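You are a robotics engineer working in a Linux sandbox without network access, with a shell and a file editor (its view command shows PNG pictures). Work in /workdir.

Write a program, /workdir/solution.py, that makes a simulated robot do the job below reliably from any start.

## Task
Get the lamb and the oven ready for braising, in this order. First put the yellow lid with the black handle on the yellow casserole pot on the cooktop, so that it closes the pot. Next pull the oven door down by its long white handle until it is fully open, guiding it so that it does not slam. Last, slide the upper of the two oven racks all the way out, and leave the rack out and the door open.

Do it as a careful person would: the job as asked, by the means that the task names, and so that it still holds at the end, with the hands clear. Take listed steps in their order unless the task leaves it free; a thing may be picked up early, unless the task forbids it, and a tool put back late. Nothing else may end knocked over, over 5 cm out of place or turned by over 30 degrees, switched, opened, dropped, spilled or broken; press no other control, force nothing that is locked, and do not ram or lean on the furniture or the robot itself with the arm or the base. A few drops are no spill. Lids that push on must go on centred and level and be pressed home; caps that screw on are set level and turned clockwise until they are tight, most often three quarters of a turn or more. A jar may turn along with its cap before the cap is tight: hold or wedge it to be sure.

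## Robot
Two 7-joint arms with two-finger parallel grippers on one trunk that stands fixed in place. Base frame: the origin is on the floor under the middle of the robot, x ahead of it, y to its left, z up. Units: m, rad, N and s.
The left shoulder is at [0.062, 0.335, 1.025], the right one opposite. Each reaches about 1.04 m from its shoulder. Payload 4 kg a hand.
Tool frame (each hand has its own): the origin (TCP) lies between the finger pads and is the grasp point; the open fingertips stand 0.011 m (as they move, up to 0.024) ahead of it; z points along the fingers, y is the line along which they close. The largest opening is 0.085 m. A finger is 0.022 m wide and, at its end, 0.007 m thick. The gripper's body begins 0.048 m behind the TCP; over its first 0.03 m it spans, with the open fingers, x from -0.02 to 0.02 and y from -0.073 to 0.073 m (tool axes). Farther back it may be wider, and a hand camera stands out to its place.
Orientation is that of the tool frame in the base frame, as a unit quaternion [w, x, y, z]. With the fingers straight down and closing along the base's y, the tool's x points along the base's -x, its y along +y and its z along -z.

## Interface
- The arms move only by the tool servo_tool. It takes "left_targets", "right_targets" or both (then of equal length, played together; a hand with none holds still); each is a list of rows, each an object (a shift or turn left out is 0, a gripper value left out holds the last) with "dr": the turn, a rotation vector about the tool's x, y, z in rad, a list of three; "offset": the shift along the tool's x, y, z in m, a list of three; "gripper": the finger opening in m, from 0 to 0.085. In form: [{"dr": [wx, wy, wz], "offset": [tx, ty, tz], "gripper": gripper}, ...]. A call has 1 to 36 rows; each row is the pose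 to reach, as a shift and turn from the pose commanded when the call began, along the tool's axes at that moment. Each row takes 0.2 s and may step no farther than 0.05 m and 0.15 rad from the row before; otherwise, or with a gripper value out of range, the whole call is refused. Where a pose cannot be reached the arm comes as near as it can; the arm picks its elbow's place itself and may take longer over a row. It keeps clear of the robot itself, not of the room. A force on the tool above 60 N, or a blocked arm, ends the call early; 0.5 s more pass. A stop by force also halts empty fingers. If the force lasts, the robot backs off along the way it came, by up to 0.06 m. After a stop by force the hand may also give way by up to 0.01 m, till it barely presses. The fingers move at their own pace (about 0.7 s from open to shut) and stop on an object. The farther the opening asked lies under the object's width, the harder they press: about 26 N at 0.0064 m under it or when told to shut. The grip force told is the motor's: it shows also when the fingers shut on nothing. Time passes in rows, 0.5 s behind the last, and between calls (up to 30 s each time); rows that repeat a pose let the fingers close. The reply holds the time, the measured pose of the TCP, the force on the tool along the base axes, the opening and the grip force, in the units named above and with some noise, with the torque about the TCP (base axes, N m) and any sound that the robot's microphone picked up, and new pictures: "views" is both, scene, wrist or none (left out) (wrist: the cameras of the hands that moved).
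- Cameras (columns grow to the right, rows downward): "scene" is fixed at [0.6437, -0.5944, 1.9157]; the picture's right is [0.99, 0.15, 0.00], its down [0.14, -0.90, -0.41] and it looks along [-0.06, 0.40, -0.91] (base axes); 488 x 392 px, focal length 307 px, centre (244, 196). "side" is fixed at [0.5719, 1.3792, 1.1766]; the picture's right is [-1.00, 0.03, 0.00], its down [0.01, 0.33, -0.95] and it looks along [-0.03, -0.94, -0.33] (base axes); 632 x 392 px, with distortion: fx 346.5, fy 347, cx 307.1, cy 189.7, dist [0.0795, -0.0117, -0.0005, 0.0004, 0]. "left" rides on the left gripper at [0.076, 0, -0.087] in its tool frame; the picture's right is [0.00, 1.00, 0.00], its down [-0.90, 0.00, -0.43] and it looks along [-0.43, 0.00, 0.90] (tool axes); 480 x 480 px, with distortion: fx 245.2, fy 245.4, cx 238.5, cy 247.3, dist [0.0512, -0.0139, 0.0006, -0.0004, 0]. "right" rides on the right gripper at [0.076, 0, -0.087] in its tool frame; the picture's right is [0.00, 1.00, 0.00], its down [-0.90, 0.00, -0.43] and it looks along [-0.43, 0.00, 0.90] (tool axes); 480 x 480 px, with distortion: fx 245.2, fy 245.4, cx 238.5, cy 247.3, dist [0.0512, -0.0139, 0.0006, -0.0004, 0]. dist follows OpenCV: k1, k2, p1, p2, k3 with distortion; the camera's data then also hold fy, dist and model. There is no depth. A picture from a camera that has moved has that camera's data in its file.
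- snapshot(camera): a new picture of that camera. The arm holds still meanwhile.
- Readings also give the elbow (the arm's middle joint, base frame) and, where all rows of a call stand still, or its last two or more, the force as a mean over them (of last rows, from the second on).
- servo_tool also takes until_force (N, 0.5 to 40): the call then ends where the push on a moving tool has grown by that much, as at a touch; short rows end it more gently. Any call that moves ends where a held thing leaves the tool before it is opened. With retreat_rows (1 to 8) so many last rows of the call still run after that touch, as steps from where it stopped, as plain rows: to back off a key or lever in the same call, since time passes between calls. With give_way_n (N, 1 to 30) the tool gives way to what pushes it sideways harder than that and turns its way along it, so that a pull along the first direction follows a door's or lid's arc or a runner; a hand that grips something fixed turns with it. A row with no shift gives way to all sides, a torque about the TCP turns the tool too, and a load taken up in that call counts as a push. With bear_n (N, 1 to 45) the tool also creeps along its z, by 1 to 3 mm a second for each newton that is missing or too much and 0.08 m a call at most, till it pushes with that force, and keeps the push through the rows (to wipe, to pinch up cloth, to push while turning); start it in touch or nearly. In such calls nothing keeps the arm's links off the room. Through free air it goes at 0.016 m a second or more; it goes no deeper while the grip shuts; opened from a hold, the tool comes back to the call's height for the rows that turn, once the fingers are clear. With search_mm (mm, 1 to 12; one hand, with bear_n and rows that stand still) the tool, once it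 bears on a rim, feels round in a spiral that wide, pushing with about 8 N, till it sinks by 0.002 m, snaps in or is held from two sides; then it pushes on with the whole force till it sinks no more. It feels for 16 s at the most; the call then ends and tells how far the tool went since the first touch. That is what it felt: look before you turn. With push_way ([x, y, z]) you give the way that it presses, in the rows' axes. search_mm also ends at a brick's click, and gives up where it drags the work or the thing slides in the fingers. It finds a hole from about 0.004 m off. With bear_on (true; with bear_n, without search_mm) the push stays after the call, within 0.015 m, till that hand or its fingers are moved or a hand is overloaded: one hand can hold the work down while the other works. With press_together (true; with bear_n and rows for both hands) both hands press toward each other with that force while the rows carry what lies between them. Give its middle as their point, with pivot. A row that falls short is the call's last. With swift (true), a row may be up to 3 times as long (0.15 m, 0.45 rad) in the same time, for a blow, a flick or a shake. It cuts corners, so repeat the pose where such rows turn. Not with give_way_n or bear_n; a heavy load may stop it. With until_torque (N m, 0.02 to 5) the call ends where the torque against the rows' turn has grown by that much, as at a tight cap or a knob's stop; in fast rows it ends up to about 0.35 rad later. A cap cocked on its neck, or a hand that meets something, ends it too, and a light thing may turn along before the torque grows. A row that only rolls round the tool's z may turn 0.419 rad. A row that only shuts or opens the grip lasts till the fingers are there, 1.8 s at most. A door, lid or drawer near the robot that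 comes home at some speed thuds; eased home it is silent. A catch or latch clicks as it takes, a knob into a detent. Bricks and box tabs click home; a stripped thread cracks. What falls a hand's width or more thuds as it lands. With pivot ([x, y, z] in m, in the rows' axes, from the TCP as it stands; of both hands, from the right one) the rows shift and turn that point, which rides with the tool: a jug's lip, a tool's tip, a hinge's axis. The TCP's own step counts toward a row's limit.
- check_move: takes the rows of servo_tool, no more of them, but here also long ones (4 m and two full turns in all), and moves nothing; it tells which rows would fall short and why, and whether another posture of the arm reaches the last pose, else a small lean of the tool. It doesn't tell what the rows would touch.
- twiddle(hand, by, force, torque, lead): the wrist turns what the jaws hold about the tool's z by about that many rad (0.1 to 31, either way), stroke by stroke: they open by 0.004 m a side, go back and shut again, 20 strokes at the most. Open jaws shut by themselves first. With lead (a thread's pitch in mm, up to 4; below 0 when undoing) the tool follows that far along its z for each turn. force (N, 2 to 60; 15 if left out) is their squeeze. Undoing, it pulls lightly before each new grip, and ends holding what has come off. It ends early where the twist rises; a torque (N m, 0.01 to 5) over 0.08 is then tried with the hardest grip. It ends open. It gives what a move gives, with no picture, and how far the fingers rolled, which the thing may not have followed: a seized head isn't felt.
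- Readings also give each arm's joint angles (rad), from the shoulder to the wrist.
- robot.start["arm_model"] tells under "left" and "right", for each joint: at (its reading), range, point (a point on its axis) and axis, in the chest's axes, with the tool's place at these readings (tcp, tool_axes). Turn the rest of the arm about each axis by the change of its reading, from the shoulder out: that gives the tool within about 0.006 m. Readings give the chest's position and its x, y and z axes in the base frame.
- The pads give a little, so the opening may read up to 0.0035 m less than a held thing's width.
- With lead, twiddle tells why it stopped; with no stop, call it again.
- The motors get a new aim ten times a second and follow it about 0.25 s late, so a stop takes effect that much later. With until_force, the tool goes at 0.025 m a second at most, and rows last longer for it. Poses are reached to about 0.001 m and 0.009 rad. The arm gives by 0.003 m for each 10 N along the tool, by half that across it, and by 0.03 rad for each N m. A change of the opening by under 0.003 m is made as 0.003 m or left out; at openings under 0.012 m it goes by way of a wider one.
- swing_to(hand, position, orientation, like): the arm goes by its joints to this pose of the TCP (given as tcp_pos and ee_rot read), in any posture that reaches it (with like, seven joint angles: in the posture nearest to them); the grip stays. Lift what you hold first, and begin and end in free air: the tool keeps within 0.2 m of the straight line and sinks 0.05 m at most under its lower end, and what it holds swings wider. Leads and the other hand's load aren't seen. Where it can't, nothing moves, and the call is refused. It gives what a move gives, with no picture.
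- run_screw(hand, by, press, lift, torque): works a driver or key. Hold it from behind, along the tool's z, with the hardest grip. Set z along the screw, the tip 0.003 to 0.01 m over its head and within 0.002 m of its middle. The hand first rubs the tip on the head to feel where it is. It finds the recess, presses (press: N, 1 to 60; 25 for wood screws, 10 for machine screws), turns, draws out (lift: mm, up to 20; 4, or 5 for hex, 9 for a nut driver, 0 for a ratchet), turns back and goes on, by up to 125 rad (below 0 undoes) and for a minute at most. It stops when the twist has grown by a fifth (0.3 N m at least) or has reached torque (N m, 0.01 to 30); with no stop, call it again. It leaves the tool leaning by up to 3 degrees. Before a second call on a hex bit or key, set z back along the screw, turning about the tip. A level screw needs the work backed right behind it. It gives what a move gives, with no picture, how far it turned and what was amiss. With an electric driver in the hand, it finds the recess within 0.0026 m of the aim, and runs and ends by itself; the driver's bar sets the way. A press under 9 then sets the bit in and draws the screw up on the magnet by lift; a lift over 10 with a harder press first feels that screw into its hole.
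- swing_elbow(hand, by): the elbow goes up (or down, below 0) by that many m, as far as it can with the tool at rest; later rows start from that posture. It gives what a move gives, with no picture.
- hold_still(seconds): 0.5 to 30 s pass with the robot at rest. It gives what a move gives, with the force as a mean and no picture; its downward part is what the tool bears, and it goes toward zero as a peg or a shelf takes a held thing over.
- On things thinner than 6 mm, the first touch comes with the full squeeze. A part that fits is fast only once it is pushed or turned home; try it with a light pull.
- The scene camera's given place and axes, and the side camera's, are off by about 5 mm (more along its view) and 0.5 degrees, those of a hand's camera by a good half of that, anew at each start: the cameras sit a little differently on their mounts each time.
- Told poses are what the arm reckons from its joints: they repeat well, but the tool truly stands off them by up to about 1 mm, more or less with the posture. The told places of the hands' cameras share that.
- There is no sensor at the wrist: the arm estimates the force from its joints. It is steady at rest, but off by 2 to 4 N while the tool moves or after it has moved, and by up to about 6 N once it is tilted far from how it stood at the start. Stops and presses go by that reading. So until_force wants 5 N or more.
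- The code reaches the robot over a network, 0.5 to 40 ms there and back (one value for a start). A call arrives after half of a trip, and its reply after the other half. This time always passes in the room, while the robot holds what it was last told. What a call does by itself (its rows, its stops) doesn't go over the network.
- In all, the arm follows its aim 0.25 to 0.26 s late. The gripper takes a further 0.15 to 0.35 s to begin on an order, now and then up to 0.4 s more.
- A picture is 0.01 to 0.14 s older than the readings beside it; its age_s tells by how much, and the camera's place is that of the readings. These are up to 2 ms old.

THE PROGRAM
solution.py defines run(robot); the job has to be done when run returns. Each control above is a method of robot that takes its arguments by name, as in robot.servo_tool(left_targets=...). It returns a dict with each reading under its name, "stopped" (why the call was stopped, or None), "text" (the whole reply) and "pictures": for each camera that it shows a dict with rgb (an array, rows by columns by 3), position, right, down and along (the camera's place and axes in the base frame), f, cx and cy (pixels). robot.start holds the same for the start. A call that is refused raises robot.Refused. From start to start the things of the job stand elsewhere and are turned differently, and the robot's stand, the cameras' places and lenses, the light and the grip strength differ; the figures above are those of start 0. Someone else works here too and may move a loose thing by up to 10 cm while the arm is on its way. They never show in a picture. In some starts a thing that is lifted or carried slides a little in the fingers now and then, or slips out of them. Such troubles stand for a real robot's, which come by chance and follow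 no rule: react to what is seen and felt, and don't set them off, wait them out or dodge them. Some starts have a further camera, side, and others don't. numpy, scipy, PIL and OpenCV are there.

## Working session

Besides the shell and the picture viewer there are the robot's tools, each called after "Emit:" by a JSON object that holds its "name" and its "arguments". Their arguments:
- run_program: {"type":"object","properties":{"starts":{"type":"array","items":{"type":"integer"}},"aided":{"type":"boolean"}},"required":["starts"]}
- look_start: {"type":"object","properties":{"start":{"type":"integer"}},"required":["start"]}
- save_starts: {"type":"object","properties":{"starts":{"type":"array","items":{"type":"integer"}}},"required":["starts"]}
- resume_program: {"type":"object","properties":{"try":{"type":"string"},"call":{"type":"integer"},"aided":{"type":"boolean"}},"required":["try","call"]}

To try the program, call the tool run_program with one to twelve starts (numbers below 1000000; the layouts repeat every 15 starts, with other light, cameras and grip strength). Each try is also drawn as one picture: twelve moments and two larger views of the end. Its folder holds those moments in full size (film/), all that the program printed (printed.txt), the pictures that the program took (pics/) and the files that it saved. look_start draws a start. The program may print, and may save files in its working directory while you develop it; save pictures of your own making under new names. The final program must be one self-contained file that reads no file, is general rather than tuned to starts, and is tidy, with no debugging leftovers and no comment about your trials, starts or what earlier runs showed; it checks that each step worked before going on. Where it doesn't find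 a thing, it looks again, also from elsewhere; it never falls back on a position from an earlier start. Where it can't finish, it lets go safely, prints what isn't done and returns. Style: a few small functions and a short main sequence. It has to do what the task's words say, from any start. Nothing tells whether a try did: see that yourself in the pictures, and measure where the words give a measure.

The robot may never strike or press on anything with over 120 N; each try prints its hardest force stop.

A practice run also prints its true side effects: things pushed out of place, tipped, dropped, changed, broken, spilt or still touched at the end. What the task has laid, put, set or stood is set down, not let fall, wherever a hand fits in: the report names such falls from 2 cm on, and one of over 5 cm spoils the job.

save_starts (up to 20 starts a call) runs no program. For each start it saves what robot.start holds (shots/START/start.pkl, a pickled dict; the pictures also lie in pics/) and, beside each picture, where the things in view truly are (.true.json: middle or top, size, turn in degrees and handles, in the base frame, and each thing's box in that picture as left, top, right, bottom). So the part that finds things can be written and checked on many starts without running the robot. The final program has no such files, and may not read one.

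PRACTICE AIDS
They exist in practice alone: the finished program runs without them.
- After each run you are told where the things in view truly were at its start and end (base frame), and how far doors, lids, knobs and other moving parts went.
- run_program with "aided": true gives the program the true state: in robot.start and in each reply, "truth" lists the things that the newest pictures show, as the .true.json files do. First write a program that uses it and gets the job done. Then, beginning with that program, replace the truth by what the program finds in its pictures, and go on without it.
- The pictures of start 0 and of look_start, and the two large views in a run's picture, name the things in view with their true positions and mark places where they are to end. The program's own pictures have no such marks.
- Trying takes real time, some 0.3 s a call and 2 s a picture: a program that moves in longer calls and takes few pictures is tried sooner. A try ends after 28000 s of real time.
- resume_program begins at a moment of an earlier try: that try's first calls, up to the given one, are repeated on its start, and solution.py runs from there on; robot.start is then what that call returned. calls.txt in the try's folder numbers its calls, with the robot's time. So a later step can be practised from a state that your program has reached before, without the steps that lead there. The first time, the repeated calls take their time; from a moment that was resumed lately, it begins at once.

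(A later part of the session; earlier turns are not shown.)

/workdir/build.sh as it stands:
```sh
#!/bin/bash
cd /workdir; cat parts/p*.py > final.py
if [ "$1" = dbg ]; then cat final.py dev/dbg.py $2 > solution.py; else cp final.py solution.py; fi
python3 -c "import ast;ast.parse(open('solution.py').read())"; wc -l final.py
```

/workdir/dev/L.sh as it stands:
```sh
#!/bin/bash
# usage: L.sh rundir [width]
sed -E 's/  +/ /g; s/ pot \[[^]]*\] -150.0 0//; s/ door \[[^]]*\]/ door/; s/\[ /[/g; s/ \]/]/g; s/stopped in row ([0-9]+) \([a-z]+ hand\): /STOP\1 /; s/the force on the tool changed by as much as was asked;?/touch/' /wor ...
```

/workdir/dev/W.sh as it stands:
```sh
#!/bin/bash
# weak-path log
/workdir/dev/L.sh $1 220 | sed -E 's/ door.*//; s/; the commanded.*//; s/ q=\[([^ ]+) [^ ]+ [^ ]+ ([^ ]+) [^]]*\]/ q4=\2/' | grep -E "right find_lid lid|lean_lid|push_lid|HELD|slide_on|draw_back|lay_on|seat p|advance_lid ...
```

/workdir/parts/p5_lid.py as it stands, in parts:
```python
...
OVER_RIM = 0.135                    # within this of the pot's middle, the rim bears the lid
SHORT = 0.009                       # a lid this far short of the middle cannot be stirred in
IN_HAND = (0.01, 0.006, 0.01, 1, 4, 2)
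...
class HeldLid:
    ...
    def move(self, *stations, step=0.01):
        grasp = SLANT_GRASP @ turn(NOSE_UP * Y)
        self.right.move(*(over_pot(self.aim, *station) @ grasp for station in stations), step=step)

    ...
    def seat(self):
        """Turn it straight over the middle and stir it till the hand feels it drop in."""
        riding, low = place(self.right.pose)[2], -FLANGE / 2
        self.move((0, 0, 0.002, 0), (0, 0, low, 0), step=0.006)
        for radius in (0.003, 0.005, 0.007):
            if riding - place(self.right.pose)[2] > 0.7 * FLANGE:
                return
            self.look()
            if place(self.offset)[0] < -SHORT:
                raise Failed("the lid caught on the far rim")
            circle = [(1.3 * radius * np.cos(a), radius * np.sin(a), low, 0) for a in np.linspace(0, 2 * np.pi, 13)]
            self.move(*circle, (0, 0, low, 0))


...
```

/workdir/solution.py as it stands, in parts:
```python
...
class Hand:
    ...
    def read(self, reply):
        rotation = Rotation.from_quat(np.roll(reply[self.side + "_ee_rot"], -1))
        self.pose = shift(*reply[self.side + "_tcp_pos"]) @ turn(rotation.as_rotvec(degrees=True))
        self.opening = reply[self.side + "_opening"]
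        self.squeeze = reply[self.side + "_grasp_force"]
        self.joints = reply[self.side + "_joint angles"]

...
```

```bash
cd /workdir && ls runs/056_start37 && sed -n '/slide_on/,/CLOSES/p' runs/056_start37/log.txt | cut -c1-230 | head -50
```

```text
calls.txt
film
film.png
log.txt
pics
printed.txt
shots.pkl
solution.py
  69.7 r slide_on               p=[ 0.9159 -0.3693  1.0915] F=[-0.8  3.1 -7.8] op=0.022 q=[-0.03  0.81  0.38  1.04 -1.36  0.67  1.33] g29 
   LOOK 15 left slide_on  lid [0.935, -0.363, 1.062] 17.0 0   pot [0.958, -0.345, 0.97] -150.0 0  door [0.869, 0.092, 0.516]   -0.0
       pot [ 0.9579 -0.3474  0.9142] 29.5 0.1 [0.89 0.88 0.28 0.24 0.14] 0.5
       lid [ 0.9354 -0.3647  1.0264] 17.4 0.7 [0.73] 0.3
      HELD off [-28.1  -4.1   2.2] [ -0.7  -0.1 -12.1] aim-pot [2.8 1.5 1. ] aimz 0.2
  71.0 r slide_on               p=[ 0.9308 -0.363   1.0918] F=[-1.8 -0.3 -4.8] op=0.022 q=[-0.02  0.85  0.4   0.97 -1.34  0.67  1.27] g29 
  73.5 r seat                   p=[ 0.9412 -0.3609  1.0911] F=[-1.3  1.7 -4.3] op=0.022 q=[-0.14  0.97  0.35  0.7  -1.3   0.92  1.28] g29 
   LOOK 16 left seat  lid [0.959, -0.352, 1.06] 29.0 2   pot [0.958, -0.345, 0.97] -150.0 0  door [0.869, 0.092, 0.516]   -0.0
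       pot [ 0.9585 -0.3474  0.9141] 30.2 0.2 [0.88 0.86 0.37 0.37 0.31] 0.5
       lid [ 0.9604 -0.3555  1.0251] 29.0 1.3 [0.65] 0.3
      HELD off [-2.5 -8.   1.1] [-1.3  0.1 -1.3] aim-pot [1.6 4.2 2. ] aimz 1.0
  77.3 r seat                   p=[ 0.9413 -0.3611  1.0913] F=[ 3.4 -3.1 -4.4] op=0.022 q=[-0.15  0.98  0.35  0.69 -1.31  0.93  1.29] g29 
   LOOK 17 left seat  lid [0.959, -0.352, 1.06] 30.0 2   pot [0.958, -0.344, 0.97] -150.0 0  door [0.869, 0.092, 0.516]   -0.0
       pot [ 0.958  -0.347   0.9144] 30.2 0.2 [0.86 0.86 0.46 0.27 0.25] 0.5
       lid [ 0.9605 -0.3563  1.0251] 29.8 1.7 [0.65] 0.3
      HELD off [-2.6 -9.4  0.7] [-1.7  0.1 -0.5] aim-pot [1.6 4.7 2.2] aimz 1.6
  81.0 r seat                   p=[ 0.9428 -0.3598  1.092 ] F=[ 7.3 -2.5 -3.9] op=0.022 q=[-0.15  0.99  0.34  0.67 -1.3   0.94  1.29] g29 
   LOOK 18 left seat  lid [0.96, -0.35, 1.061] 30.0 2   pot [0.96, -0.343, 0.97] -150.0 0  door [0.869, 0.092, 0.516]   -0.0
       pot [ 0.9608 -0.3453  0.9143] 30.1 0.1 [0.86 0.84 0.84 0.27 0.16] 0.5
       lid [ 0.9613 -0.3547  1.0253] 30.5 1.7 [0.72] 0.3
      HELD off [-4.4 -8.4  1. ] [-1.6  0.4  0.3] aim-pot [1.8 4.5 2.8] aimz 2.1
  85.0 r seat                   p=[ 0.9453 -0.3529  1.0922] F=[ 5.8  2.7 -3.7] op=0.022 q=[-0.13  1.    0.4   0.66 -1.35  0.96  1.28] g29 
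  86.8 r set_down               p=[ 0.9449 -0.3525  1.0914] F=[ 3.4  2.8 -4. ] op=0.022 q=[-0.14  0.99  0.36  0.7  -1.38  0.92  1.35] g29 stopped in row 7 (right hand): the force on the tool changed by as much as was asked; the 
  89.7 r set_down               p=[ 0.9446 -0.3521  1.0885] F=[-0.1  2.5  3.2] op=0.0848 q=[-0.14  0.99  0.36  0.71 -1.38  0.92  1.36] g0 
  90.7 r set_down               p=[ 0.8982 -0.379   1.1339] F=[1.5 2.4 3. ] op=0.0848 q=[-0.18  0.85  0.35  0.86 -1.35  0.98  1.4 ] g0 
  92.1 r find_lid               p=[ 0.7707 -0.4044  1.1929] F=[0.2 3.8 0.9] op=0.0848 q=[-0.03  0.44  0.48  1.35 -1.2   0.83  1.3 ] g0 
  92.9 r find_lid               p=[ 0.7706 -0.4045  1.1915] F=[1.  4.2 1.3] op=0.0848 q=[-0.03  0.44  0.47  1.36 -1.22  0.82  1.31] g0 
   LOOK 19 right find_lid  lid [0.963, -0.343, 1.06] 31.0 2   pot [0.959, -0.331, 0.97] -149.0 0  door [0.869, 0.092, 0.516]   -0.0
       lid [ 0.9578 -0.3468  1.0349] 29.0 3.2 [0.61 0.61 0.56 0.37 0.33 0.32 0.22 0.21 0.01 0.01 0.01 0.   0.   0.   0.  ] 0.65
   LOOK 20 scene find_lid  lid [0.963, -0.343, 1.06] 31.0 2   pot [0.959, -0.331, 0.97] -149.0 0  door [0.869, 0.092, 0.516]   -0.0
       lid [ 0.9599 -0.3426  1.0293] 30.9 1.5 [0.75 0.63 0.46 0.41 0.34 0.25 0.17 0.   0.   0.   0.   0.   0.   0.   0.  ] 0.65
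   LOOK 21 left close_pot  lid [0.963, -0.343, 1.06] 31.0 2   pot [0.959, -0.331, 0.97] -149.0 0  door [0.869, 0.092, 0.516]   -0.0
       pot [ 0.9603 -0.3346  0.9133] 30.8 0.0 [0.9  0.88 0.88 0.44 0.27] 0.5
       lid [ 0.9634 -0.3462  1.0251] 31.0 2.8 [0.92] 0.3
      CLOSES False [ -3.3 -11.5   5.9] [-2.8  0.2  0.1]
```

```bash
cd /workdir && for r in runs/056*; do echo "== $r"; grep -E "HELD|seat  |CLOSES" $r/log.txt | sed -n '3,12p' | cut -c1-110; done
```

```text
== runs/056_start35
      HELD off [-28.   -4.4   0.7] [ -0.5  -0.4 -11.9] aim-pot [-0.3 -2.1 -9. ] aimz 0.9
  80.0 r seat                   p=[ 0.9018 -0.3899  1.0869] F=[ 2.2 -1.9 -5.8] op=0.022 q=[-0.12  0.91  0.51  
      CLOSES True [0.3 0.3 1.1] [-0.6 -0.3 -1. ]
== runs/056_start37
      HELD off [-28.1  -4.1   2.2] [ -0.7  -0.1 -12.1] aim-pot [2.8 1.5 1. ] aimz 0.2
  73.5 r seat                   p=[ 0.9412 -0.3609  1.0911] F=[-1.3  1.7 -4.3] op=0.022 q=[-0.14  0.97  0.35  
   LOOK 16 left seat  lid [0.959, -0.352, 1.06] 29.0 2   pot [0.958, -0.345, 0.97] -150.0 0  door [0.869, 0.09
      HELD off [-2.5 -8.   1.1] [-1.3  0.1 -1.3] aim-pot [1.6 4.2 2. ] aimz 1.0
  77.3 r seat                   p=[ 0.9413 -0.3611  1.0913] F=[ 3.4 -3.1 -4.4] op=0.022 q=[-0.15  0.98  0.35  
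   LOOK 17 left seat  lid [0.959, -0.352, 1.06] 30.0 2   pot [0.958, -0.344, 0.97] -150.0 0  door [0.869, 0.09
      HELD off [-2.6 -9.4  0.7] [-1.7  0.1 -0.5] aim-pot [1.6 4.7 2.2] aimz 1.6
  81.0 r seat                   p=[ 0.9428 -0.3598  1.092 ] F=[ 7.3 -2.5 -3.9] op=0.022 q=[-0.15  0.99  0.34  
   LOOK 18 left seat  lid [0.96, -0.35, 1.061] 30.0 2   pot [0.96, -0.343, 0.97] -150.0 0  door [0.869, 0.092,
      HELD off [-4.4 -8.4  1. ] [-1.6  0.4  0.3] aim-pot [1.8 4.5 2.8] aimz 2.1
== runs/056_start38
      HELD off [-27.2  -3.3   2.4] [ -0.5  -0.3 -11.9] aim-pot [0.4 1.  1.3] aimz 0.8
  74.3 r seat                   p=[ 0.9405 -0.3577  1.0913] F=[-0.7 -2.2 -6.8] op=0.022 q=[-0.12  0.98  0.42  
   LOOK 15 left seat  lid [0.96, -0.347, 1.06] -151.0 1   pot [0.958, -0.345, 0.97] -150.0 0  door [0.869, 0.0
      HELD off [ 0.5 -4.8  1.4] [-1.3 -0.4 -0.7] aim-pot [-1.1  3.4  2.1] aimz 1.1
  78.1 r seat                   p=[ 0.9412 -0.3566  1.0897] F=[ 3.5 -1.9 -8.6] op=0.022 q=[-0.12  1.    0.47  
      CLOSES True [0.4 0.4 2.8] [-0.5 -0.1 -0.8]
== runs/056_start39
      HELD off [-26.9  -1.7   1.3] [ -0.2  -0.3 -11.4] aim-pot [ 3.9  0.1 -0.4] aimz -1.3
  70.9 r seat                   p=[ 0.9373 -0.3546  1.0882] F=[ 0.6 -1.9 -7.8] op=0.022 q=[-0.07  0.98  0.55  
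   LOOK 16 left seat  lid [0.957, -0.343, 1.06] 28.0 1   pot [0.958, -0.345, 0.97] -150.0 0  door [0.869, 0.09
      HELD off [ 0.4  0.2 -0.4] [ 0.4 -0.1 -1.1] aim-pot [2.5 1.  1.2] aimz -0.4
  74.7 r seat                   p=[ 0.9377 -0.3543  1.0863] F=[ 4.7 -1.2 -6.8] op=0.022 q=[-0.08  0.99  0.53  
      CLOSES True [ 0.6 -0.9  1.4] [-0.4 -0.2 -0.7]
== runs/056_start40
      HELD off [-26.7  -5.7   1.1] [ -0.5  -0.7 -11.7] aim-pot [ 3.3  2.9 -2. ] aimz -0.8
  74.2 r seat                   p=[ 0.9037 -0.3904  1.0878] F=[-1.1 -3.8 -6.1] op=0.022 q=[-0.11  0.91  0.53  
   LOOK 14 left seat  lid [0.924, -0.381, 1.06] -152.0 1   pot [0.922, -0.38, 0.97] -150.0 0  door [0.834, 0.0
      HELD off [ 0.1 -2.3  0.6] [-1.  -1.2 -0.4] aim-pot [ 1.9  5.6 -1.5] aimz -1.7
  78.0 r seat                   p=[ 0.9047 -0.3893  1.0859] F=[ 1.3 -3.3 -5.5] op=0.022 q=[-0.11  0.91  0.52  
      CLOSES True [ 0.8 -2.2  1. ] [-0.8 -0.7  0.2]
== runs/056_start41
      HELD off [-29.2  -0.3   3.3] [ -0.5   0.3 -11.8] aim-pot [1.  2.6 3.6] aimz 2.8
  71.8 r seat                   p=[ 0.938  -0.3606  1.0941] F=[-5.5 -2.9 -7.4] op=0.022 q=[-0.17  0.97  0.28  
   LOOK 14 left seat  lid [0.958, -0.35, 1.06] 29.0 1   pot [0.958, -0.344, 0.97] -150.0 0  door [0.869, 0.092
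      HELD off [-2.5 -3.7  1.4] [-1.6  0.4 -0.6] aim-pot [0.6 4.5 4.4] aimz 3.8
  75.6 r seat                   p=[ 0.9397 -0.3575  1.0916] F=[ 1.7  0.  -8.1] op=0.022 q=[-0.18  0.99  0.27  
      CLOSES True [0.  1.5 2.6] [-0.1  0.5 -0.8]
== runs/056_start42
      HELD off [-29.9  -2.8   2.6] [ -0.3  -0.  -10.8] aim-pot [3.1 2.4 1.6] aimz -1.3
  70.3 r seat                   p=[ 0.9373 -0.3558  1.0891] F=[ 2.2  0.4 -5.7] op=0.0221 q=[-0.13  0.96  0.37 
   LOOK 14 left seat  lid [0.958, -0.346, 1.06] -152.0 1   pot [0.958, -0.345, 0.97] -150.0 0  door [0.869, 0.
      HELD off [-0.  -2.7  0.7] [-0.8 -0.6 -2.4] aim-pot [1.4 4.3 2.6] aimz -0.5
  74.0 r seat                   p=[ 0.9381 -0.356   1.0873] F=[ 3.1 -1.9 -4.2] op=0.0221 q=[-0.15  0.99  0.35 
      CLOSES True [-0.5 -1.7  1.4] [-0.5  0.2 -0.6]
== runs/056_start43
      HELD off [-26.8   2.    3.2] [  0.    0.4 -11.5] aim-pot [-3.5  0.7  2.3] aimz -2.9
  69.5 r seat                   p=[ 0.9382 -0.3614  1.0884] F=[-2.9 -2.3 -8.1] op=0.0221 q=[-0.16  0.99  0.33 
   LOOK 14 left seat  lid [0.958, -0.351, 1.06] -150.0 1   pot [0.958, -0.345, 0.97] -150.0 0  door [0.869, 0.
      HELD off [-3.3 -3.5  1.6] [-0.8 -0.1 -0.6] aim-pot [-3.   4.2  3.5] aimz -2.1
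  73.2 r seat                   p=[ 0.9412 -0.357   1.0857] F=[ 0.3 -0.2 -8.4] op=0.0221 q=[-0.17  1.    0.32 
      CLOSES True [ 0.3 -0.3  2.2] [-0.5  0.2 -0.8]
== runs/056_start44
      HELD off [-27.3  -1.3   1.9] [ -0.7  -0.1 -11. ] aim-pot [-1.4  1.7  5.4] aimz 6.2
  85.0 r seat                   p=[ 0.9058 -0.3912  1.0964] F=[ -1.3  -2.1 -10.1] op=0.022 q=[-0.19  0.89  0.3
   LOOK 18 left seat  lid [0.924, -0.382, 1.06] -151.0 1   pot [0.922, -0.38, 0.97] -150.0 0  door [0.834, 0.0
      HELD off [-0.5 -2.1  0.6] [-1.5 -0.4 -1.2] aim-pot [-2.   3.7  6.8] aimz 6.8
  88.7 r seat                   p=[ 0.9078 -0.3906  1.0945] F=[ 0.9 -2.6 -9. ] op=0.022 q=[-0.21  0.92  0.31  
      CLOSES True [-0.  -1.6  1.5] [-0.7 -0.2 -0.6]
== runs/056_start45
      HELD off [-28.2  -3.1   2. ] [  0.2  -0.1 -11.5] aim-pot [-4.2 -0.   7.2] aimz -1.8
  69.1 r seat                   p=[ 0.9018 -0.3928  1.0856] F=[ -4.9  -3.3 -10.1] op=0.022 q=[-0.18  0.9   0.3
      CLOSES True [ 0.  -3.4  1.6] [-0.5 -0.2 -1. ]
== runs/056_start46
      HELD off [-28.7  -3.5   1.5] [ -0.3  -0.2 -11. ] aim-pot [3.6 0.2 5.7] aimz 3.3
  74.1 r seat                   p=[ 0.9384 -0.3549  1.093 ] F=[-3.4 -1.  -4.3] op=0.022 q=[-0.09  0.98  0.49  
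   LOOK 15 left seat  lid [0.956, -0.344, 1.06] 29.0 1   pot [0.958, -0.344, 0.97] -150.0 0  door [0.869, 0.09
      HELD off [-1.3 -1.5 -1.5] [ 0.5  0.2 -1.1] aim-pot [2.1 1.9 7.3] aimz 5.6
  77.8 r seat                   p=[ 0.9383 -0.3532  1.0911] F=[-0.7 -3.9 -6.3] op=0.022 q=[-0.1   0.98  0.48  
      CLOSES True [-0.3  0.4  0.6] [-0.5 -0.1 -0.3]
== runs/056_start48
      HELD off [-29.6  -4.1   0.8] [ -0.3  -0.  -11.6] aim-pot [-0.6 -0.6 -0.3] aimz 0.3
  70.5 r seat                   p=[ 0.9029 -0.392   1.0864] F=[ 1.1 -1.  -7.2] op=0.022 q=[-0.18  0.9   0.37  
      CLOSES True [-1.7 -2.8  0.4] [-0.6 -0.1 -1.2]
```

```bash
cd /workdir && python3 - <<'E'
p='parts/p5_lid.py'; s=open(p).read()
old="        self.move((0, 0, 0.002, 0), (0, 0, low, 0), step=0.006)\n"
new="        self.move((0, LAG, 0.002, 0), (0, LAG, low, 0), step=0.006)\n"
assert old in s; s=s.replace(old,new)
old="SHORT = 0.009 "
new="LAG = 0.003                         # how far the lid stays behind the hand as it is turned straight\nSHORT = 0.009 "
assert old in s; s=s.replace(old,new)
open(p,'w').write(s)
E
cat dev/x6.py; ./build.sh dbg dev/x6.py; grep -n LAG solution.py
```

```text
# ---- experiment: lid only, few rounds
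_ofl=find_lid; _cnt=[0]
def find_lid(*a):
    _cnt[0]+=1
    if _cnt[0]>10: raise Failed('too many rounds')
    return _ofl(*a)
def open_door(left,oven): raise Failed('lid only, rounds %d'%_cnt[0])
823 final.py
457:LAG = 0.003                         # how far the lid stays behind the hand as it is turned straight
601:        self.move((0, LAG, 0.002, 0), (0, LAG, low, 0), step=0.006)
```

Emit:
{"name": "run_program", "arguments": {"starts": [37,38,41,43,39,29,13,8], "aided": true}}

```text
start 37: the program ran to its end; ended at 96 s after 63 calls; force stops 0; side effects: none; picture: runs/057_start37/film.png
truly, at the start (base frame, m): casserole lid middle [0.425, -0.368, 0.952], turned 48.0 degrees; casserole pot middle [0.958, -0.345, 0.97], turned -150.0 degrees; oven door middle [0.869, 0.092, 0.516], turned to -0.0 degrees (shut 0.0, open 88.0); front right burner knob middle [0.632, -0.109, 0.848], turned to 0.0 degrees (shut 0.0, open 190.0)
truly, at the end (base frame, m): casserole lid middle [0.956, -0.345, 1.058], turned 29.0 degrees; casserole pot middle [0.958, -0.345, 0.97], turned -150.0 degrees; oven door middle [0.869, 0.092, 0.516], turned to -0.0 degrees (shut 0.0, open 88.0); back right burner knob middle [0.703, -0.038, 0.848], turned to 0.0 degrees (shut 0.0, open 190.0); front right burner knob middle [0.632, -0.109, 0.848], turned to 0.0 degrees (shut 0.0, open 190.0); oven dial middle [0.851, 0.111, 0.848], turned to 0.0 degrees (shut 0.0, open 240.0); pink cutting board middle [0.672, -0.672, 0.922], turned -135.0 degrees
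truly, parts that move: oven door turns from 0 (shut) to 88 (open) degrees: -0 at the start, -0 to -0 on the way, -0 at the end; front right burner knob turns from 0 (shut) to 190 (open) degrees: 0 at the start, 0 to 0 on the way, 0 at the end; oven dial turns from 0 (shut) to 240 (open) degrees: 0 at the start, 0 to 0 on the way, 0 at the end; back right burner knob turns from 0 (shut) to 190 (open) degrees: 0 at the start, 0 to 0 on the way, 0 at the end; back left burner knob turns from 0 (shut) to 190 (open) degrees: 0 at the start, 0 to 0 on the way, 0 at the end; front left burner knob turns from 0 (shut) to 190 (open) degrees: 0 at the start, 0 to 0 on the way, 0 at the end; top kitchen unit drawer slides from 0 (shut) to 635 (open) mm: 0 at the start, 0 to 0 on the way, 0 at the end; second kitchen unit drawer slides from 0 (shut) to 635 (open) mm: 0 at the start, 0 to 0 on the way, 0 at the end
Starting over with the lid: stopped in row 4 (right hand): the held thing left the tool; the commanded pose is now the measured one
Stopped: lid only, rounds 4. Not done: oven door open, upper rack out.

start 38: the program ran to its end; ended at 87 s after 57 calls; force stops 0; side effects: none; picture: runs/057_start38/film.png
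truly, at the start (base frame, m): casserole lid middle [0.388, -0.37, 0.952], turned 134.0 degrees; casserole pot middle [0.958, -0.345, 0.97], turned -150.0 degrees; oven door middle [0.869, 0.092, 0.516], turned to -0.0 degrees (shut 0.0, open 88.0); front right burner knob middle [0.632, -0.109, 0.848], turned to 0.0 degrees (shut 0.0, open 190.0)
truly, at the end (base frame, m): casserole lid middle [0.958, -0.346, 1.058], turned -151.0 degrees; casserole pot middle [0.958, -0.345, 0.97], turned -150.0 degrees; oven door middle [0.869, 0.092, 0.516], turned to -0.0 degrees (shut 0.0, open 88.0); back right burner knob middle [0.703, -0.038, 0.848], turned to 0.0 degrees (shut 0.0, open 190.0); front right burner knob middle [0.632, -0.109, 0.848], turned to 0.0 degrees (shut 0.0, open 190.0); oven dial middle [0.851, 0.111, 0.848], turned to 0.0 degrees (shut 0.0, open 240.0); pink cutting board middle [0.672, -0.672, 0.922], turned -135.0 degrees
truly, parts that move: oven door turns from 0 (shut) to 88 (open) degrees: -0 at the start, -0 to -0 on the way, -0 at the end; front right burner knob turns from 0 (shut) to 190 (open) degrees: 0 at the start, 0 to 0 on the way, 0 at the end; oven dial turns from 0 (shut) to 240 (open) degrees: 0 at the start, 0 to 0 on the way, 0 at the end; back left burner knob turns from 0 (shut) to 190 (open) degrees: 0 at the start, 0 to 0 on the way, 0 at the end; back right burner knob turns from 0 (shut) to 190 (open) degrees: 0 at the start, 0 to 0 on the way, 0 at the end; front left burner knob turns from 0 (shut) to 190 (open) degrees: 0 at the start, 0 to 0 on the way, 0 at the end; top kitchen unit drawer slides from 0 (shut) to 635 (open) mm: 0 at the start, 0 to 0 on the way, 0 at the end; second kitchen unit drawer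 slides from 0 (shut) to 635 (open) mm: 0 at the start, 0 to 0 on the way, 0 at the end
Stopped: lid only, rounds 3. Not done: oven door open, upper rack out.

start 41: the program ran to its end; ended at 88 s after 56 calls; force stops 0; side effects: none; picture: runs/057_start41/film.png
truly, at the start (base frame, m): casserole lid middle [0.458, -0.363, 0.952], turned -66.0 degrees; casserole pot middle [0.958, -0.344, 0.97], turned -150.0 degrees; oven door middle [0.869, 0.092, 0.516], turned to -0.0 degrees (shut 0.0, open 88.0)
truly, at the end (base frame, m): casserole lid middle [0.958, -0.346, 1.058], turned 31.0 degrees; casserole pot middle [0.958, -0.344, 0.97], turned -150.0 degrees; oven door middle [0.869, 0.092, 0.516], turned to -0.0 degrees (shut 0.0, open 88.0); back right burner knob middle [0.703, -0.038, 0.848], turned to 0.0 degrees (shut 0.0, open 190.0); front right burner knob middle [0.632, -0.108, 0.848], turned to 0.0 degrees (shut 0.0, open 190.0); oven dial middle [0.851, 0.111, 0.848], turned to 0.0 degrees (shut 0.0, open 240.0); pink cutting board middle [0.672, -0.672, 0.922], turned -135.0 degrees
truly, parts that move: oven door turns from 0 (shut) to 88 (open) degrees: -0 at the start, -0 to -0 on the way, -0 at the end; oven dial turns from 0 (shut) to 240 (open) degrees: 0 at the start, 0 to 0 on the way, 0 at the end; back right burner knob turns from 0 (shut) to 190 (open) degrees: 0 at the start, 0 to 0 on the way, 0 at the end; back left burner knob turns from 0 (shut) to 190 (open) degrees: 0 at the start, 0 to 0 on the way, 0 at the end; front right burner knob turns from 0 (shut) to 190 (open) degrees: 0 at the start, 0 to 0 on the way, 0 at the end; front left burner knob turns from 0 (shut) to 190 (open) degrees: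 0 at the start, 0 to 0 on the way, 0 at the end; top kitchen unit drawer slides from 0 (shut) to 635 (open) mm: 0 at the start, 0 to 0 on the way, 0 at the end; second kitchen unit drawer slides from 0 (shut) to 635 (open) mm: 0 at the start, 0 to 0 on the way, 0 at the end
Stopped: lid only, rounds 3. Not done: oven door open, upper rack out.

start 43: the program ran to its end; ended at 79 s after 50 calls; force stops 0; side effects: none; picture: runs/057_start43/film.png
truly, at the start (base frame, m): casserole lid middle [0.561, -0.337, 0.952], turned -138.0 degrees; casserole pot middle [0.958, -0.345, 0.97], turned -150.0 degrees; oven door middle [0.869, 0.092, 0.516], turned to -0.0 degrees (shut 0.0, open 88.0); front right burner knob middle [0.632, -0.109, 0.848], turned to 0.0 degrees (shut 0.0, open 190.0)
truly, at the end (base frame, m): casserole lid middle [0.955, -0.346, 1.058], turned -150.0 degrees; casserole pot middle [0.958, -0.345, 0.97], turned -150.0 degrees; oven door middle [0.869, 0.092, 0.516], turned to -0.0 degrees (shut 0.0, open 88.0); back right burner knob middle [0.703, -0.038, 0.848], turned to 0.0 degrees (shut 0.0, open 190.0); front right burner knob middle [0.632, -0.109, 0.848], turned to 0.0 degrees (shut 0.0, open 190.0); oven dial middle [0.851, 0.111, 0.848], turned to 0.0 degrees (shut 0.0, open 240.0); pink cutting board middle [0.672, -0.672, 0.922], turned -135.0 degrees
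truly, parts that move: oven door turns from 0 (shut) to 88 (open) degrees: -0 at the start, -0 to -0 on the way, -0 at the end; front right burner knob turns from 0 (shut) to 190 (open) degrees: 0 at the start, 0 to 0 on the way, 0 at the end; oven dial turns from 0 (shut) to 240 (open) degrees: 0 at the start, 0 to 0 on the way, 0 at the end; back left burner knob turns from 0 (shut) to 190 (open) degrees: 0 at the start, 0 to 0 on the way, 0 at the end; back right burner knob turns from 0 (shut) to 190 (open) degrees: 0 at the start, 0 to 0 on the way, 0 at the end; front left burner knob turns from 0 (shut) to 190 (open) degrees: 0 at the start, 0 to 0 on the way, 0 at the end; top kitchen unit drawer slides from 0 (shut) to 635 (open) mm: 0 at the start, 0 to 0 on the way, 0 at the end; second kitchen unit drawer slides from 0 (shut) to 635 (open) mm: 0 at the start, 0 to 0 on the way, 0 at the end
Stopped: lid only, rounds 3. Not done: oven door open, upper rack out.

start 39: the program ran to its end; ended at 87 s after 56 calls; force stops 0; side effects: none; picture: runs/057_start39/film.png
truly, at the start (base frame, m): casserole lid middle [0.447, -0.454, 0.952], turned 46.0 degrees; casserole pot middle [0.958, -0.345, 0.97], turned -150.0 degrees; oven door middle [0.869, 0.092, 0.516], turned to -0.0 degrees (shut 0.0, open 88.0); front right burner knob middle [0.632, -0.109, 0.848], turned to 0.0 degrees (shut 0.0, open 190.0)
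truly, at the end (base frame, m): casserole lid middle [0.956, -0.343, 1.058], turned 30.0 degrees; casserole pot middle [0.957, -0.344, 0.97], turned -150.0 degrees; oven door middle [0.869, 0.092, 0.516], turned to -0.0 degrees (shut 0.0, open 88.0); back right burner knob middle [0.703, -0.038, 0.848], turned to 0.0 degrees (shut 0.0, open 190.0); front right burner knob middle [0.632, -0.109, 0.848], turned to 0.0 degrees (shut 0.0, open 190.0); oven dial middle [0.851, 0.111, 0.848], turned to 0.0 degrees (shut 0.0, open 240.0); pink cutting board middle [0.672, -0.672, 0.922], turned -135.0 degrees
truly, parts that move: oven door turns from 0 (shut) to 88 (open) degrees: -0 at the start, -0 to -0 on the way, -0 at the end; front right burner knob turns from 0 (shut) to 190 (open) degrees: 0 at the start, 0 to 0 on the way, 0 at the end; oven dial turns from 0 (shut) to 240 (open) degrees: 0 at the start, 0 to 0 on the way, 0 at the end; back right burner knob turns from 0 (shut) to 190 (open) degrees: 0 at the start, 0 to 0 on the way, 0 at the end; back left burner knob turns from 0 (shut) to 190 (open) degrees: 0 at the start, 0 to 0 on the way, 0 at the end; front left burner knob turns from 0 (shut) to 190 (open) degrees: 0 at the start, 0 to 0 on the way, 0 at the end; top kitchen unit drawer slides from 0 (shut) to 635 (open) mm: 0 at the start, 0 to 0 on the way, 0 at the end; second kitchen unit drawer slides from 0 (shut) to 635 (open) mm: 0 at the start, 0 to 0 on the way, 0 at the end
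Stopped: lid only, rounds 3. Not done: oven door open, upper rack out.

start 29: the program ran to its end; ended at 128 s after 85 calls; force stops 0; side effects: none; picture: runs/057_start29/film.png
truly, at the start (base frame, m): casserole lid middle [0.491, -0.386, 0.952], turned -120.0 degrees; casserole pot middle [0.922, -0.38, 0.97], turned -150.0 degrees; oven door middle [0.834, 0.057, 0.516], turned to -0.0 degrees (shut 0.0, open 88.0); front right burner knob middle [0.597, -0.144, 0.848], turned to 0.0 degrees (shut 0.0, open 190.0)
truly, at the end (base frame, m): casserole lid middle [0.92, -0.377, 1.058], turned -149.0 degrees; casserole pot middle [0.921, -0.378, 0.97], turned -150.0 degrees; oven door middle [0.834, 0.057, 0.516], turned to -0.0 degrees (shut 0.0, open 88.0); back right burner knob middle [0.667, -0.073, 0.848], turned to 0.0 degrees (shut 0.0, open 190.0); front right burner knob middle [0.597, -0.144, 0.848], turned to 0.0 degrees (shut 0.0, open 190.0); oven dial middle [0.816, 0.075, 0.848], turned to 0.0 degrees (shut 0.0, open 240.0); pink cutting board middle [0.637, -0.707, 0.922], turned -135.0 degrees
truly, parts that move: oven door turns from 0 (shut) to 88 (open) degrees: -0 at the start, -0 to -0 on the way, -0 at the end; front right burner knob turns from 0 (shut) to 190 (open) degrees: 0 at the start, 0 to 0 on the way, 0 at the end; oven dial turns from 0 (shut) to 240 (open) degrees: 0 at the start, 0 to 0 on the way, 0 at the end; back right burner knob turns from 0 (shut) to 190 (open) degrees: 0 at the start, 0 to 0 on the way, 0 at the end; back left burner knob turns from 0 (shut) to 190 (open) degrees: 0 at the start, 0 to 0 on the way, 0 at the end; front left burner knob turns from 0 (shut)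 to 190 (open) degrees: 0 at the start, 0 to 0 on the way, 0 at the end; top kitchen unit drawer slides from 0 (shut) to 635 (open) mm: 0 at the start, 0 to 0 on the way, 0 at the end; second kitchen unit drawer slides from 0 (shut) to 635 (open) mm: 0 at the start, 0 to 0 on the way, 0 at the end
Stopped: lid only, rounds 5. Not done: oven door open, upper rack out.

start 13: the program ran to its end; ended at 112 s after 74 calls; force stops 0; side effects: none; picture: runs/057_start13/film.png
truly, at the start (base frame, m): casserole lid middle [0.561, -0.337, 0.952], turned -138.0 degrees; casserole pot middle [0.958, -0.344, 0.97], turned -150.0 degrees; oven door middle [0.869, 0.092, 0.516], turned to -0.0 degrees (shut 0.0, open 88.0); front right burner knob middle [0.632, -0.108, 0.848], turned to 0.0 degrees (shut 0.0, open 190.0)
truly, at the end (base frame, m): casserole lid middle [0.954, -0.42, 1.051], turned -166.0 degrees; casserole pot middle [0.968, -0.341, 0.97], turned -149.0 degrees; oven door middle [0.869, 0.092, 0.516], turned to -0.0 degrees (shut 0.0, open 88.0); back left burner knob middle [1.0, 0.259, 0.848], turned to 0.0 degrees (shut 0.0, open 190.0); onion wedge middle [0.916, -0.291, 0.968], turned -1.0 degrees; lamb shank middle [0.917, -0.329, 0.952], turned -145.0 degrees; oven dial middle [0.851, 0.111, 0.848], turned to 0.0 degrees (shut 0.0, open 240.0); front left burner knob middle [1.07, 0.33, 0.848], turned to 0.0 degrees (shut 0.0, open 190.0); onion wedge middle [0.996, -0.304, 0.981], turned 169.0 degrees; onion wedge middle [0.96, -0.265, 0.961], turned 13.0 degrees; lamb shank middle [1.034, -0.298, 0.956], turned 117.0 degrees; pink cutting board middle [0.672, -0.672, 0.922], turned -135.0 degrees
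truly, parts that move: oven door turns from 0 (shut) to 88 (open) degrees: -0 at the start, -0 to -0 on the way, -0 at the end; front right burner knob turns from 0 (shut) to 190 (open) degrees: 0 at the start, 0 to 0 on the way, 0 at the end; oven dial turns from 0 (shut) to 240 (open) degrees: 0 at the start, 0 to 0 on the way, 0 at the end; back left burner knob turns from 0 (shut) to 190 (open) degrees: 0 at the start, 0 to 0 on the way, 0 at the end; back right burner knob turns from 0 (shut) to 190 (open) degrees: 0 at the start, 0 to 0 on the way, 0 at the end; front left burner knob turns from 0 (shut) to 190 (open) degrees: 0 at the start, 0 to 0 on the way, 0 at the end; top kitchen unit drawer slides from 0 (shut) to 635 (open) mm: 0 at the start, 0 to 0 on the way, 0 at the end; second kitchen unit drawer slides from 0 (shut) to 635 (open) mm: 0 at the start, 0 to 0 on the way, 0 at the end
Starting over with the lid: stopped in row 6 (right hand): the arm was blocked (hand on something outside); the commanded pose is now the measured one
Stopped: the pot was not found. Not done: lid on the pot, oven door open, upper rack out.

start 8: the program ran to its end; ended at 161 s after 105 calls; force stops 0; side effects: none; picture: runs/057_start8/film.png
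truly, at the start (base frame, m): casserole lid middle [0.388, -0.37, 0.952], turned 134.0 degrees; casserole pot middle [0.958, -0.344, 0.97], turned -150.0 degrees; oven door middle [0.869, 0.092, 0.516], turned to -0.0 degrees (shut 0.0, open 88.0)
truly, at the end (base frame, m): casserole lid middle [0.956, -0.341, 1.058], turned -150.0 degrees; casserole pot middle [0.957, -0.343, 0.97], turned -150.0 degrees; oven door middle [0.869, 0.092, 0.516], turned to -0.0 degrees (shut 0.0, open 88.0); back right burner knob middle [0.703, -0.038, 0.848], turned to 0.0 degrees (shut 0.0, open 190.0); front right burner knob middle [0.632, -0.108, 0.848], turned to 0.0 degrees (shut 0.0, open 190.0); oven dial middle [0.851, 0.111, 0.848], turned to 0.0 degrees (shut 0.0, open 240.0); pink cutting board middle [0.672, -0.672, 0.922], turned -135.0 degrees
truly, parts that move: oven door turns from 0 (shut) to 88 (open) degrees: -0 at the start, -0 to -0 on the way, -0 at the end; oven dial turns from 0 (shut) to 240 (open) degrees: 0 at the start, 0 to 0 on the way, 0 at the end; back right burner knob turns from 0 (shut) to 190 (open) degrees: 0 at the start, 0 to 0 on the way, 0 at the end; back left burner knob turns from 0 (shut) to 190 (open) degrees: 0 at the start, 0 to 0 on the way, 0 at the end; front right burner knob turns from 0 (shut) to 190 (open) degrees: 0 at the start, 0 to 0 on the way, 0 at the end; front left burner knob turns from 0 (shut) to 190 (open) degrees: 0 at the start, 0 to 0 on the way, 0 at the end; top kitchen unit drawer slides from 0 (shut) to 635 (open) mm: 0 at the start, 0 to 0 on the way, 0 at the end; second kitchen unit drawer slides from 0 (shut) to 635 (open) mm: 0 at the start, 0 to 0 on the way, 0 at the end
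Starting over with the lid: stopped in row 9 (right hand): the held thing left the tool; the commanded pose is now the measured one
Stopped: lid only, rounds 6. Not done: oven door open, upper rack out.
```

```bash
cd /workdir && dev/W.sh 057_start13 200; sed -n '/push_lid_up/,$p' runs/057_start13/log.txt | cut -c1-250 | tail -60
```

```text
 LOOK 3 right find_lid lid [0.561, -0.337, 0.952] -138.0 0
 36.3 r set_down p=[0.5983 -0.4107 0.9884] F=[0.1 1.3 -12.8] op=0.0216 q4=1.21 g21 STOP7 touch the 
 LOOK 7 right find_lid lid [0.599, -0.41, 0.952] -162.0 0
 56.4 r lean_lid_on_pot p=[0.5888 -0.4165 1.1532] F=[1.5 -0.7 -15.8] op=0.0219 q4=1.42 g21 
 61.5 r lean_lid_on_pot p=[0.7642 -0.4653 1.068] F=[-0.1 -2. -11.2] op=0.0228 q4=0.9 g21 
 62.9 r lean_lid_on_pot p=[0.7633 -0.4656 1.067] F=[0.1 0.2 -5.8] op=0.0228 q4=0.93 g20 STOP4 touch the 
 65.3 r lean_lid_on_pot p=[0.7633 -0.4653 1.0653] F=[0.5 0.5 -0.2] op=0.0852 q4=0.92 g0 
 LOOK 11 right find_lid lid [0.783, -0.453, 1.021] -160.0 26
 88.3 r push_lid_up p=[0.8875 -0.4068 1.0931] F=[-1.7 -4.2 -2.6] op=0.0219 q4=1.06 g21 
 89.8 r set_down p=[0.8883 -0.4056 1.0928] F=[-0.3 -2.7 -4.7] op=0.0219 q4=1.07 g21 STOP5 touch the 
 LOOK 17 right find_lid lid [0.931, -0.403, 1.056] -163.0 17
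 98.2 r take_lid p=[0.9585 -0.4279 1.0763] F=[0.8 -4.3 4.8] op=0.0852 q4=0.64 g0 STOP6 the arm was blocked (hand on something outside); the comman
 LOOK 19 right find_lid lid [0.954, -0.42, 1.051] -166.0 20 pot [0.968, -0.341, 0.97] -149.0 0
  88.3 r push_lid_up            p=[ 0.8875 -0.4068  1.0931] F=[-1.7 -4.2 -2.6] op=0.0219 q=[-0.11  0.79  0.38  1.06 -1.34  0.79  1.37] g21 
  89.8 r set_down               p=[ 0.8883 -0.4056  1.0928] F=[-0.3 -2.7 -4.7] op=0.0219 q=[-0.12  0.78  0.36  1.07 -1.35  0.78  1.39] g21 stopped in row 5 (right hand): the force on the tool changed by as much as was asked; the 
  91.7 r set_down               p=[ 0.8878 -0.4057  1.0935] F=[ 1.8 -1.9  0.2] op=0.0852 q=[-0.12  0.78  0.36  1.07 -1.35  0.78  1.4 ] g0 
  92.8 r set_down               p=[ 0.8402 -0.4247  1.1404] F=[ 2.5 -2.1  0.9] op=0.0852 q=[-0.15  0.66  0.38  1.15 -1.28  0.85  1.35] g0 
  93.7 r find_lid               p=[ 0.7866 -0.4335  1.1798] F=[1.6 0.2 0.2] op=0.0852 q=[-0.16  0.52  0.4   1.24 -1.21  0.92  1.34] g0 
  94.5 r find_lid               p=[ 0.7846 -0.4327  1.1793] F=[ 1.6 -2.1  0.9] op=0.0852 q=[-0.16  0.51  0.39  1.28 -1.23  0.89  1.37] g0 
   LOOK 17 right find_lid  lid [0.931, -0.403, 1.056] -163.0 17   pot [0.958, -0.344, 0.97] -150.0 0  door [0.869, 0.092, 0.516]   -0.0
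       lid [ 1.0689 -0.3869  0.9214] 18.1 1.9 [0.75 0.54 0.43 0.42 0.42 0.37 0.27 0.08 0.04 0.01 0.01 0.   0.   0.   0.  ] 0.65
   LOOK 18 left close_pot  lid [0.931, -0.403, 1.056] -163.0 17   pot [0.958, -0.344, 0.97] -150.0 0  door [0.869, 0.092, 0.516]   -0.0
       pot [ 0.9662 -0.3635  0.9082] 32.4 0.2 [0.61 0.58 0.58 0.45 0.43] 0.5
       lid [ 1.0806 -0.3808  0.914 ] 17.9 0.2 [0] 0.3
  98.2 r take_lid               p=[ 0.9585 -0.4279  1.0763] F=[ 0.8 -4.3  4.8] op=0.0852 q=[-0.19  1.02  0.36  0.64 -1.24  0.84  1.13] g0 stopped in row 6 (right hand): the arm was blocked (hand on something outside); the comman
  98.9 r set_down               p=[ 0.9599 -0.4267  1.0772] F=[-1.3 -4.3  3. ] op=0.0852 q=[-0.18  1.02  0.36  0.65 -1.24  0.82  1.14] g0 
  99.8 r set_down               p=[ 0.9107 -0.4412  1.1229] F=[ 0.4 -1.6 -0.9] op=0.0852 q=[-0.21  0.85  0.33  0.84 -1.23  0.85  1.22] g0 
 101.3 r find_lid               p=[ 0.7824 -0.428   1.1817] F=[ 0.1 -2.   0. ] op=0.0852 q=[-0.18  0.5   0.35  1.27 -1.2   0.88  1.35] g0 
 102.0 r find_lid               p=[ 0.7825 -0.4325  1.1835] F=[ 1.  -0.3  0.4] op=0.0852 q=[-0.19  0.5   0.35  1.26 -1.2   0.9   1.35] g0 
   LOOK 19 right find_lid  lid [0.954, -0.42, 1.051] -166.0 20   pot [0.968, -0.341, 0.97] -149.0 0  door [0.869, 0.092, 0.516]   -0.0
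       lid [ 1.0359 -0.4235  0.9085] 12.3 8.9 [0.71 0.66 0.47 0.39 0.34 0.29 0.05 0.03 0.02 0.01 0.   0.   0.   0.   0.  ] 0.65
   LOOK 20 left close_pot  lid [0.954, -0.42, 1.051] -166.0 20   pot [0.968, -0.341, 0.97] -149.0 0  door [0.869, 0.092, 0.516]   -0.0
       pot [ 0.9757 -0.3553  0.9114] 32.6 0.3 [0.47 0.42 0.39 0.37 0.28] 0.5
 106.3 l find_pot               p=[0.7813 0.1818 1.15  ] F=[ 1.  -0.3 -0.8] op=0.0852 q=[-0.36  0.62 -0.41  1.42 -1.34  0.66  1.84] g0 
   LOOK 21 left find_pot  lid [0.954, -0.42, 1.051] -166.0 20   pot [0.968, -0.341, 0.97] -149.0 0  door [0.869, 0.092, 0.516]   -0.0
       pot [ 1.0094 -0.3595  0.922 ] 107.5 0.3 [0.59 0.52 0.43 0.4 ] 0.65
 108.8 l find_pot               p=[0.6769 0.0768 1.2005] F=[-0.7 -1.3 -0.1] op=0.0852 q=[-0.27  0.35 -0.52  1.69 -1.52  0.46  1.88] g0 
   LOOK 22 left find_pot  lid [0.954, -0.42, 1.051] -166.0 20   pot [0.968, -0.341, 0.97] -149.0 0  door [0.869, 0.092, 0.516]   -0.0
       pot [ 0.9726 -0.3449  0.921 ] -149.8 0.1 [0.63 0.63 0.62 0.43] 0.65
 112.2 l find_pot               p=[0.8878 0.2887 1.1006] F=[-1.5  0.9 -0.5] op=0.0852 q=[-0.37  0.95 -0.28  0.9  -1.14  0.89  1.64] g0 
   LOOK 23 left find_pot  lid [0.954, -0.42, 1.051] -166.0 20   pot [0.968, -0.341, 0.97] -149.0 0  door [0.869, 0.092, 0.516]   -0.0
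       pot [ 0.8914 -0.2288  0.9041] 30.7 0.1 [0.4  0.38 0.37 0.33] 0.65
```

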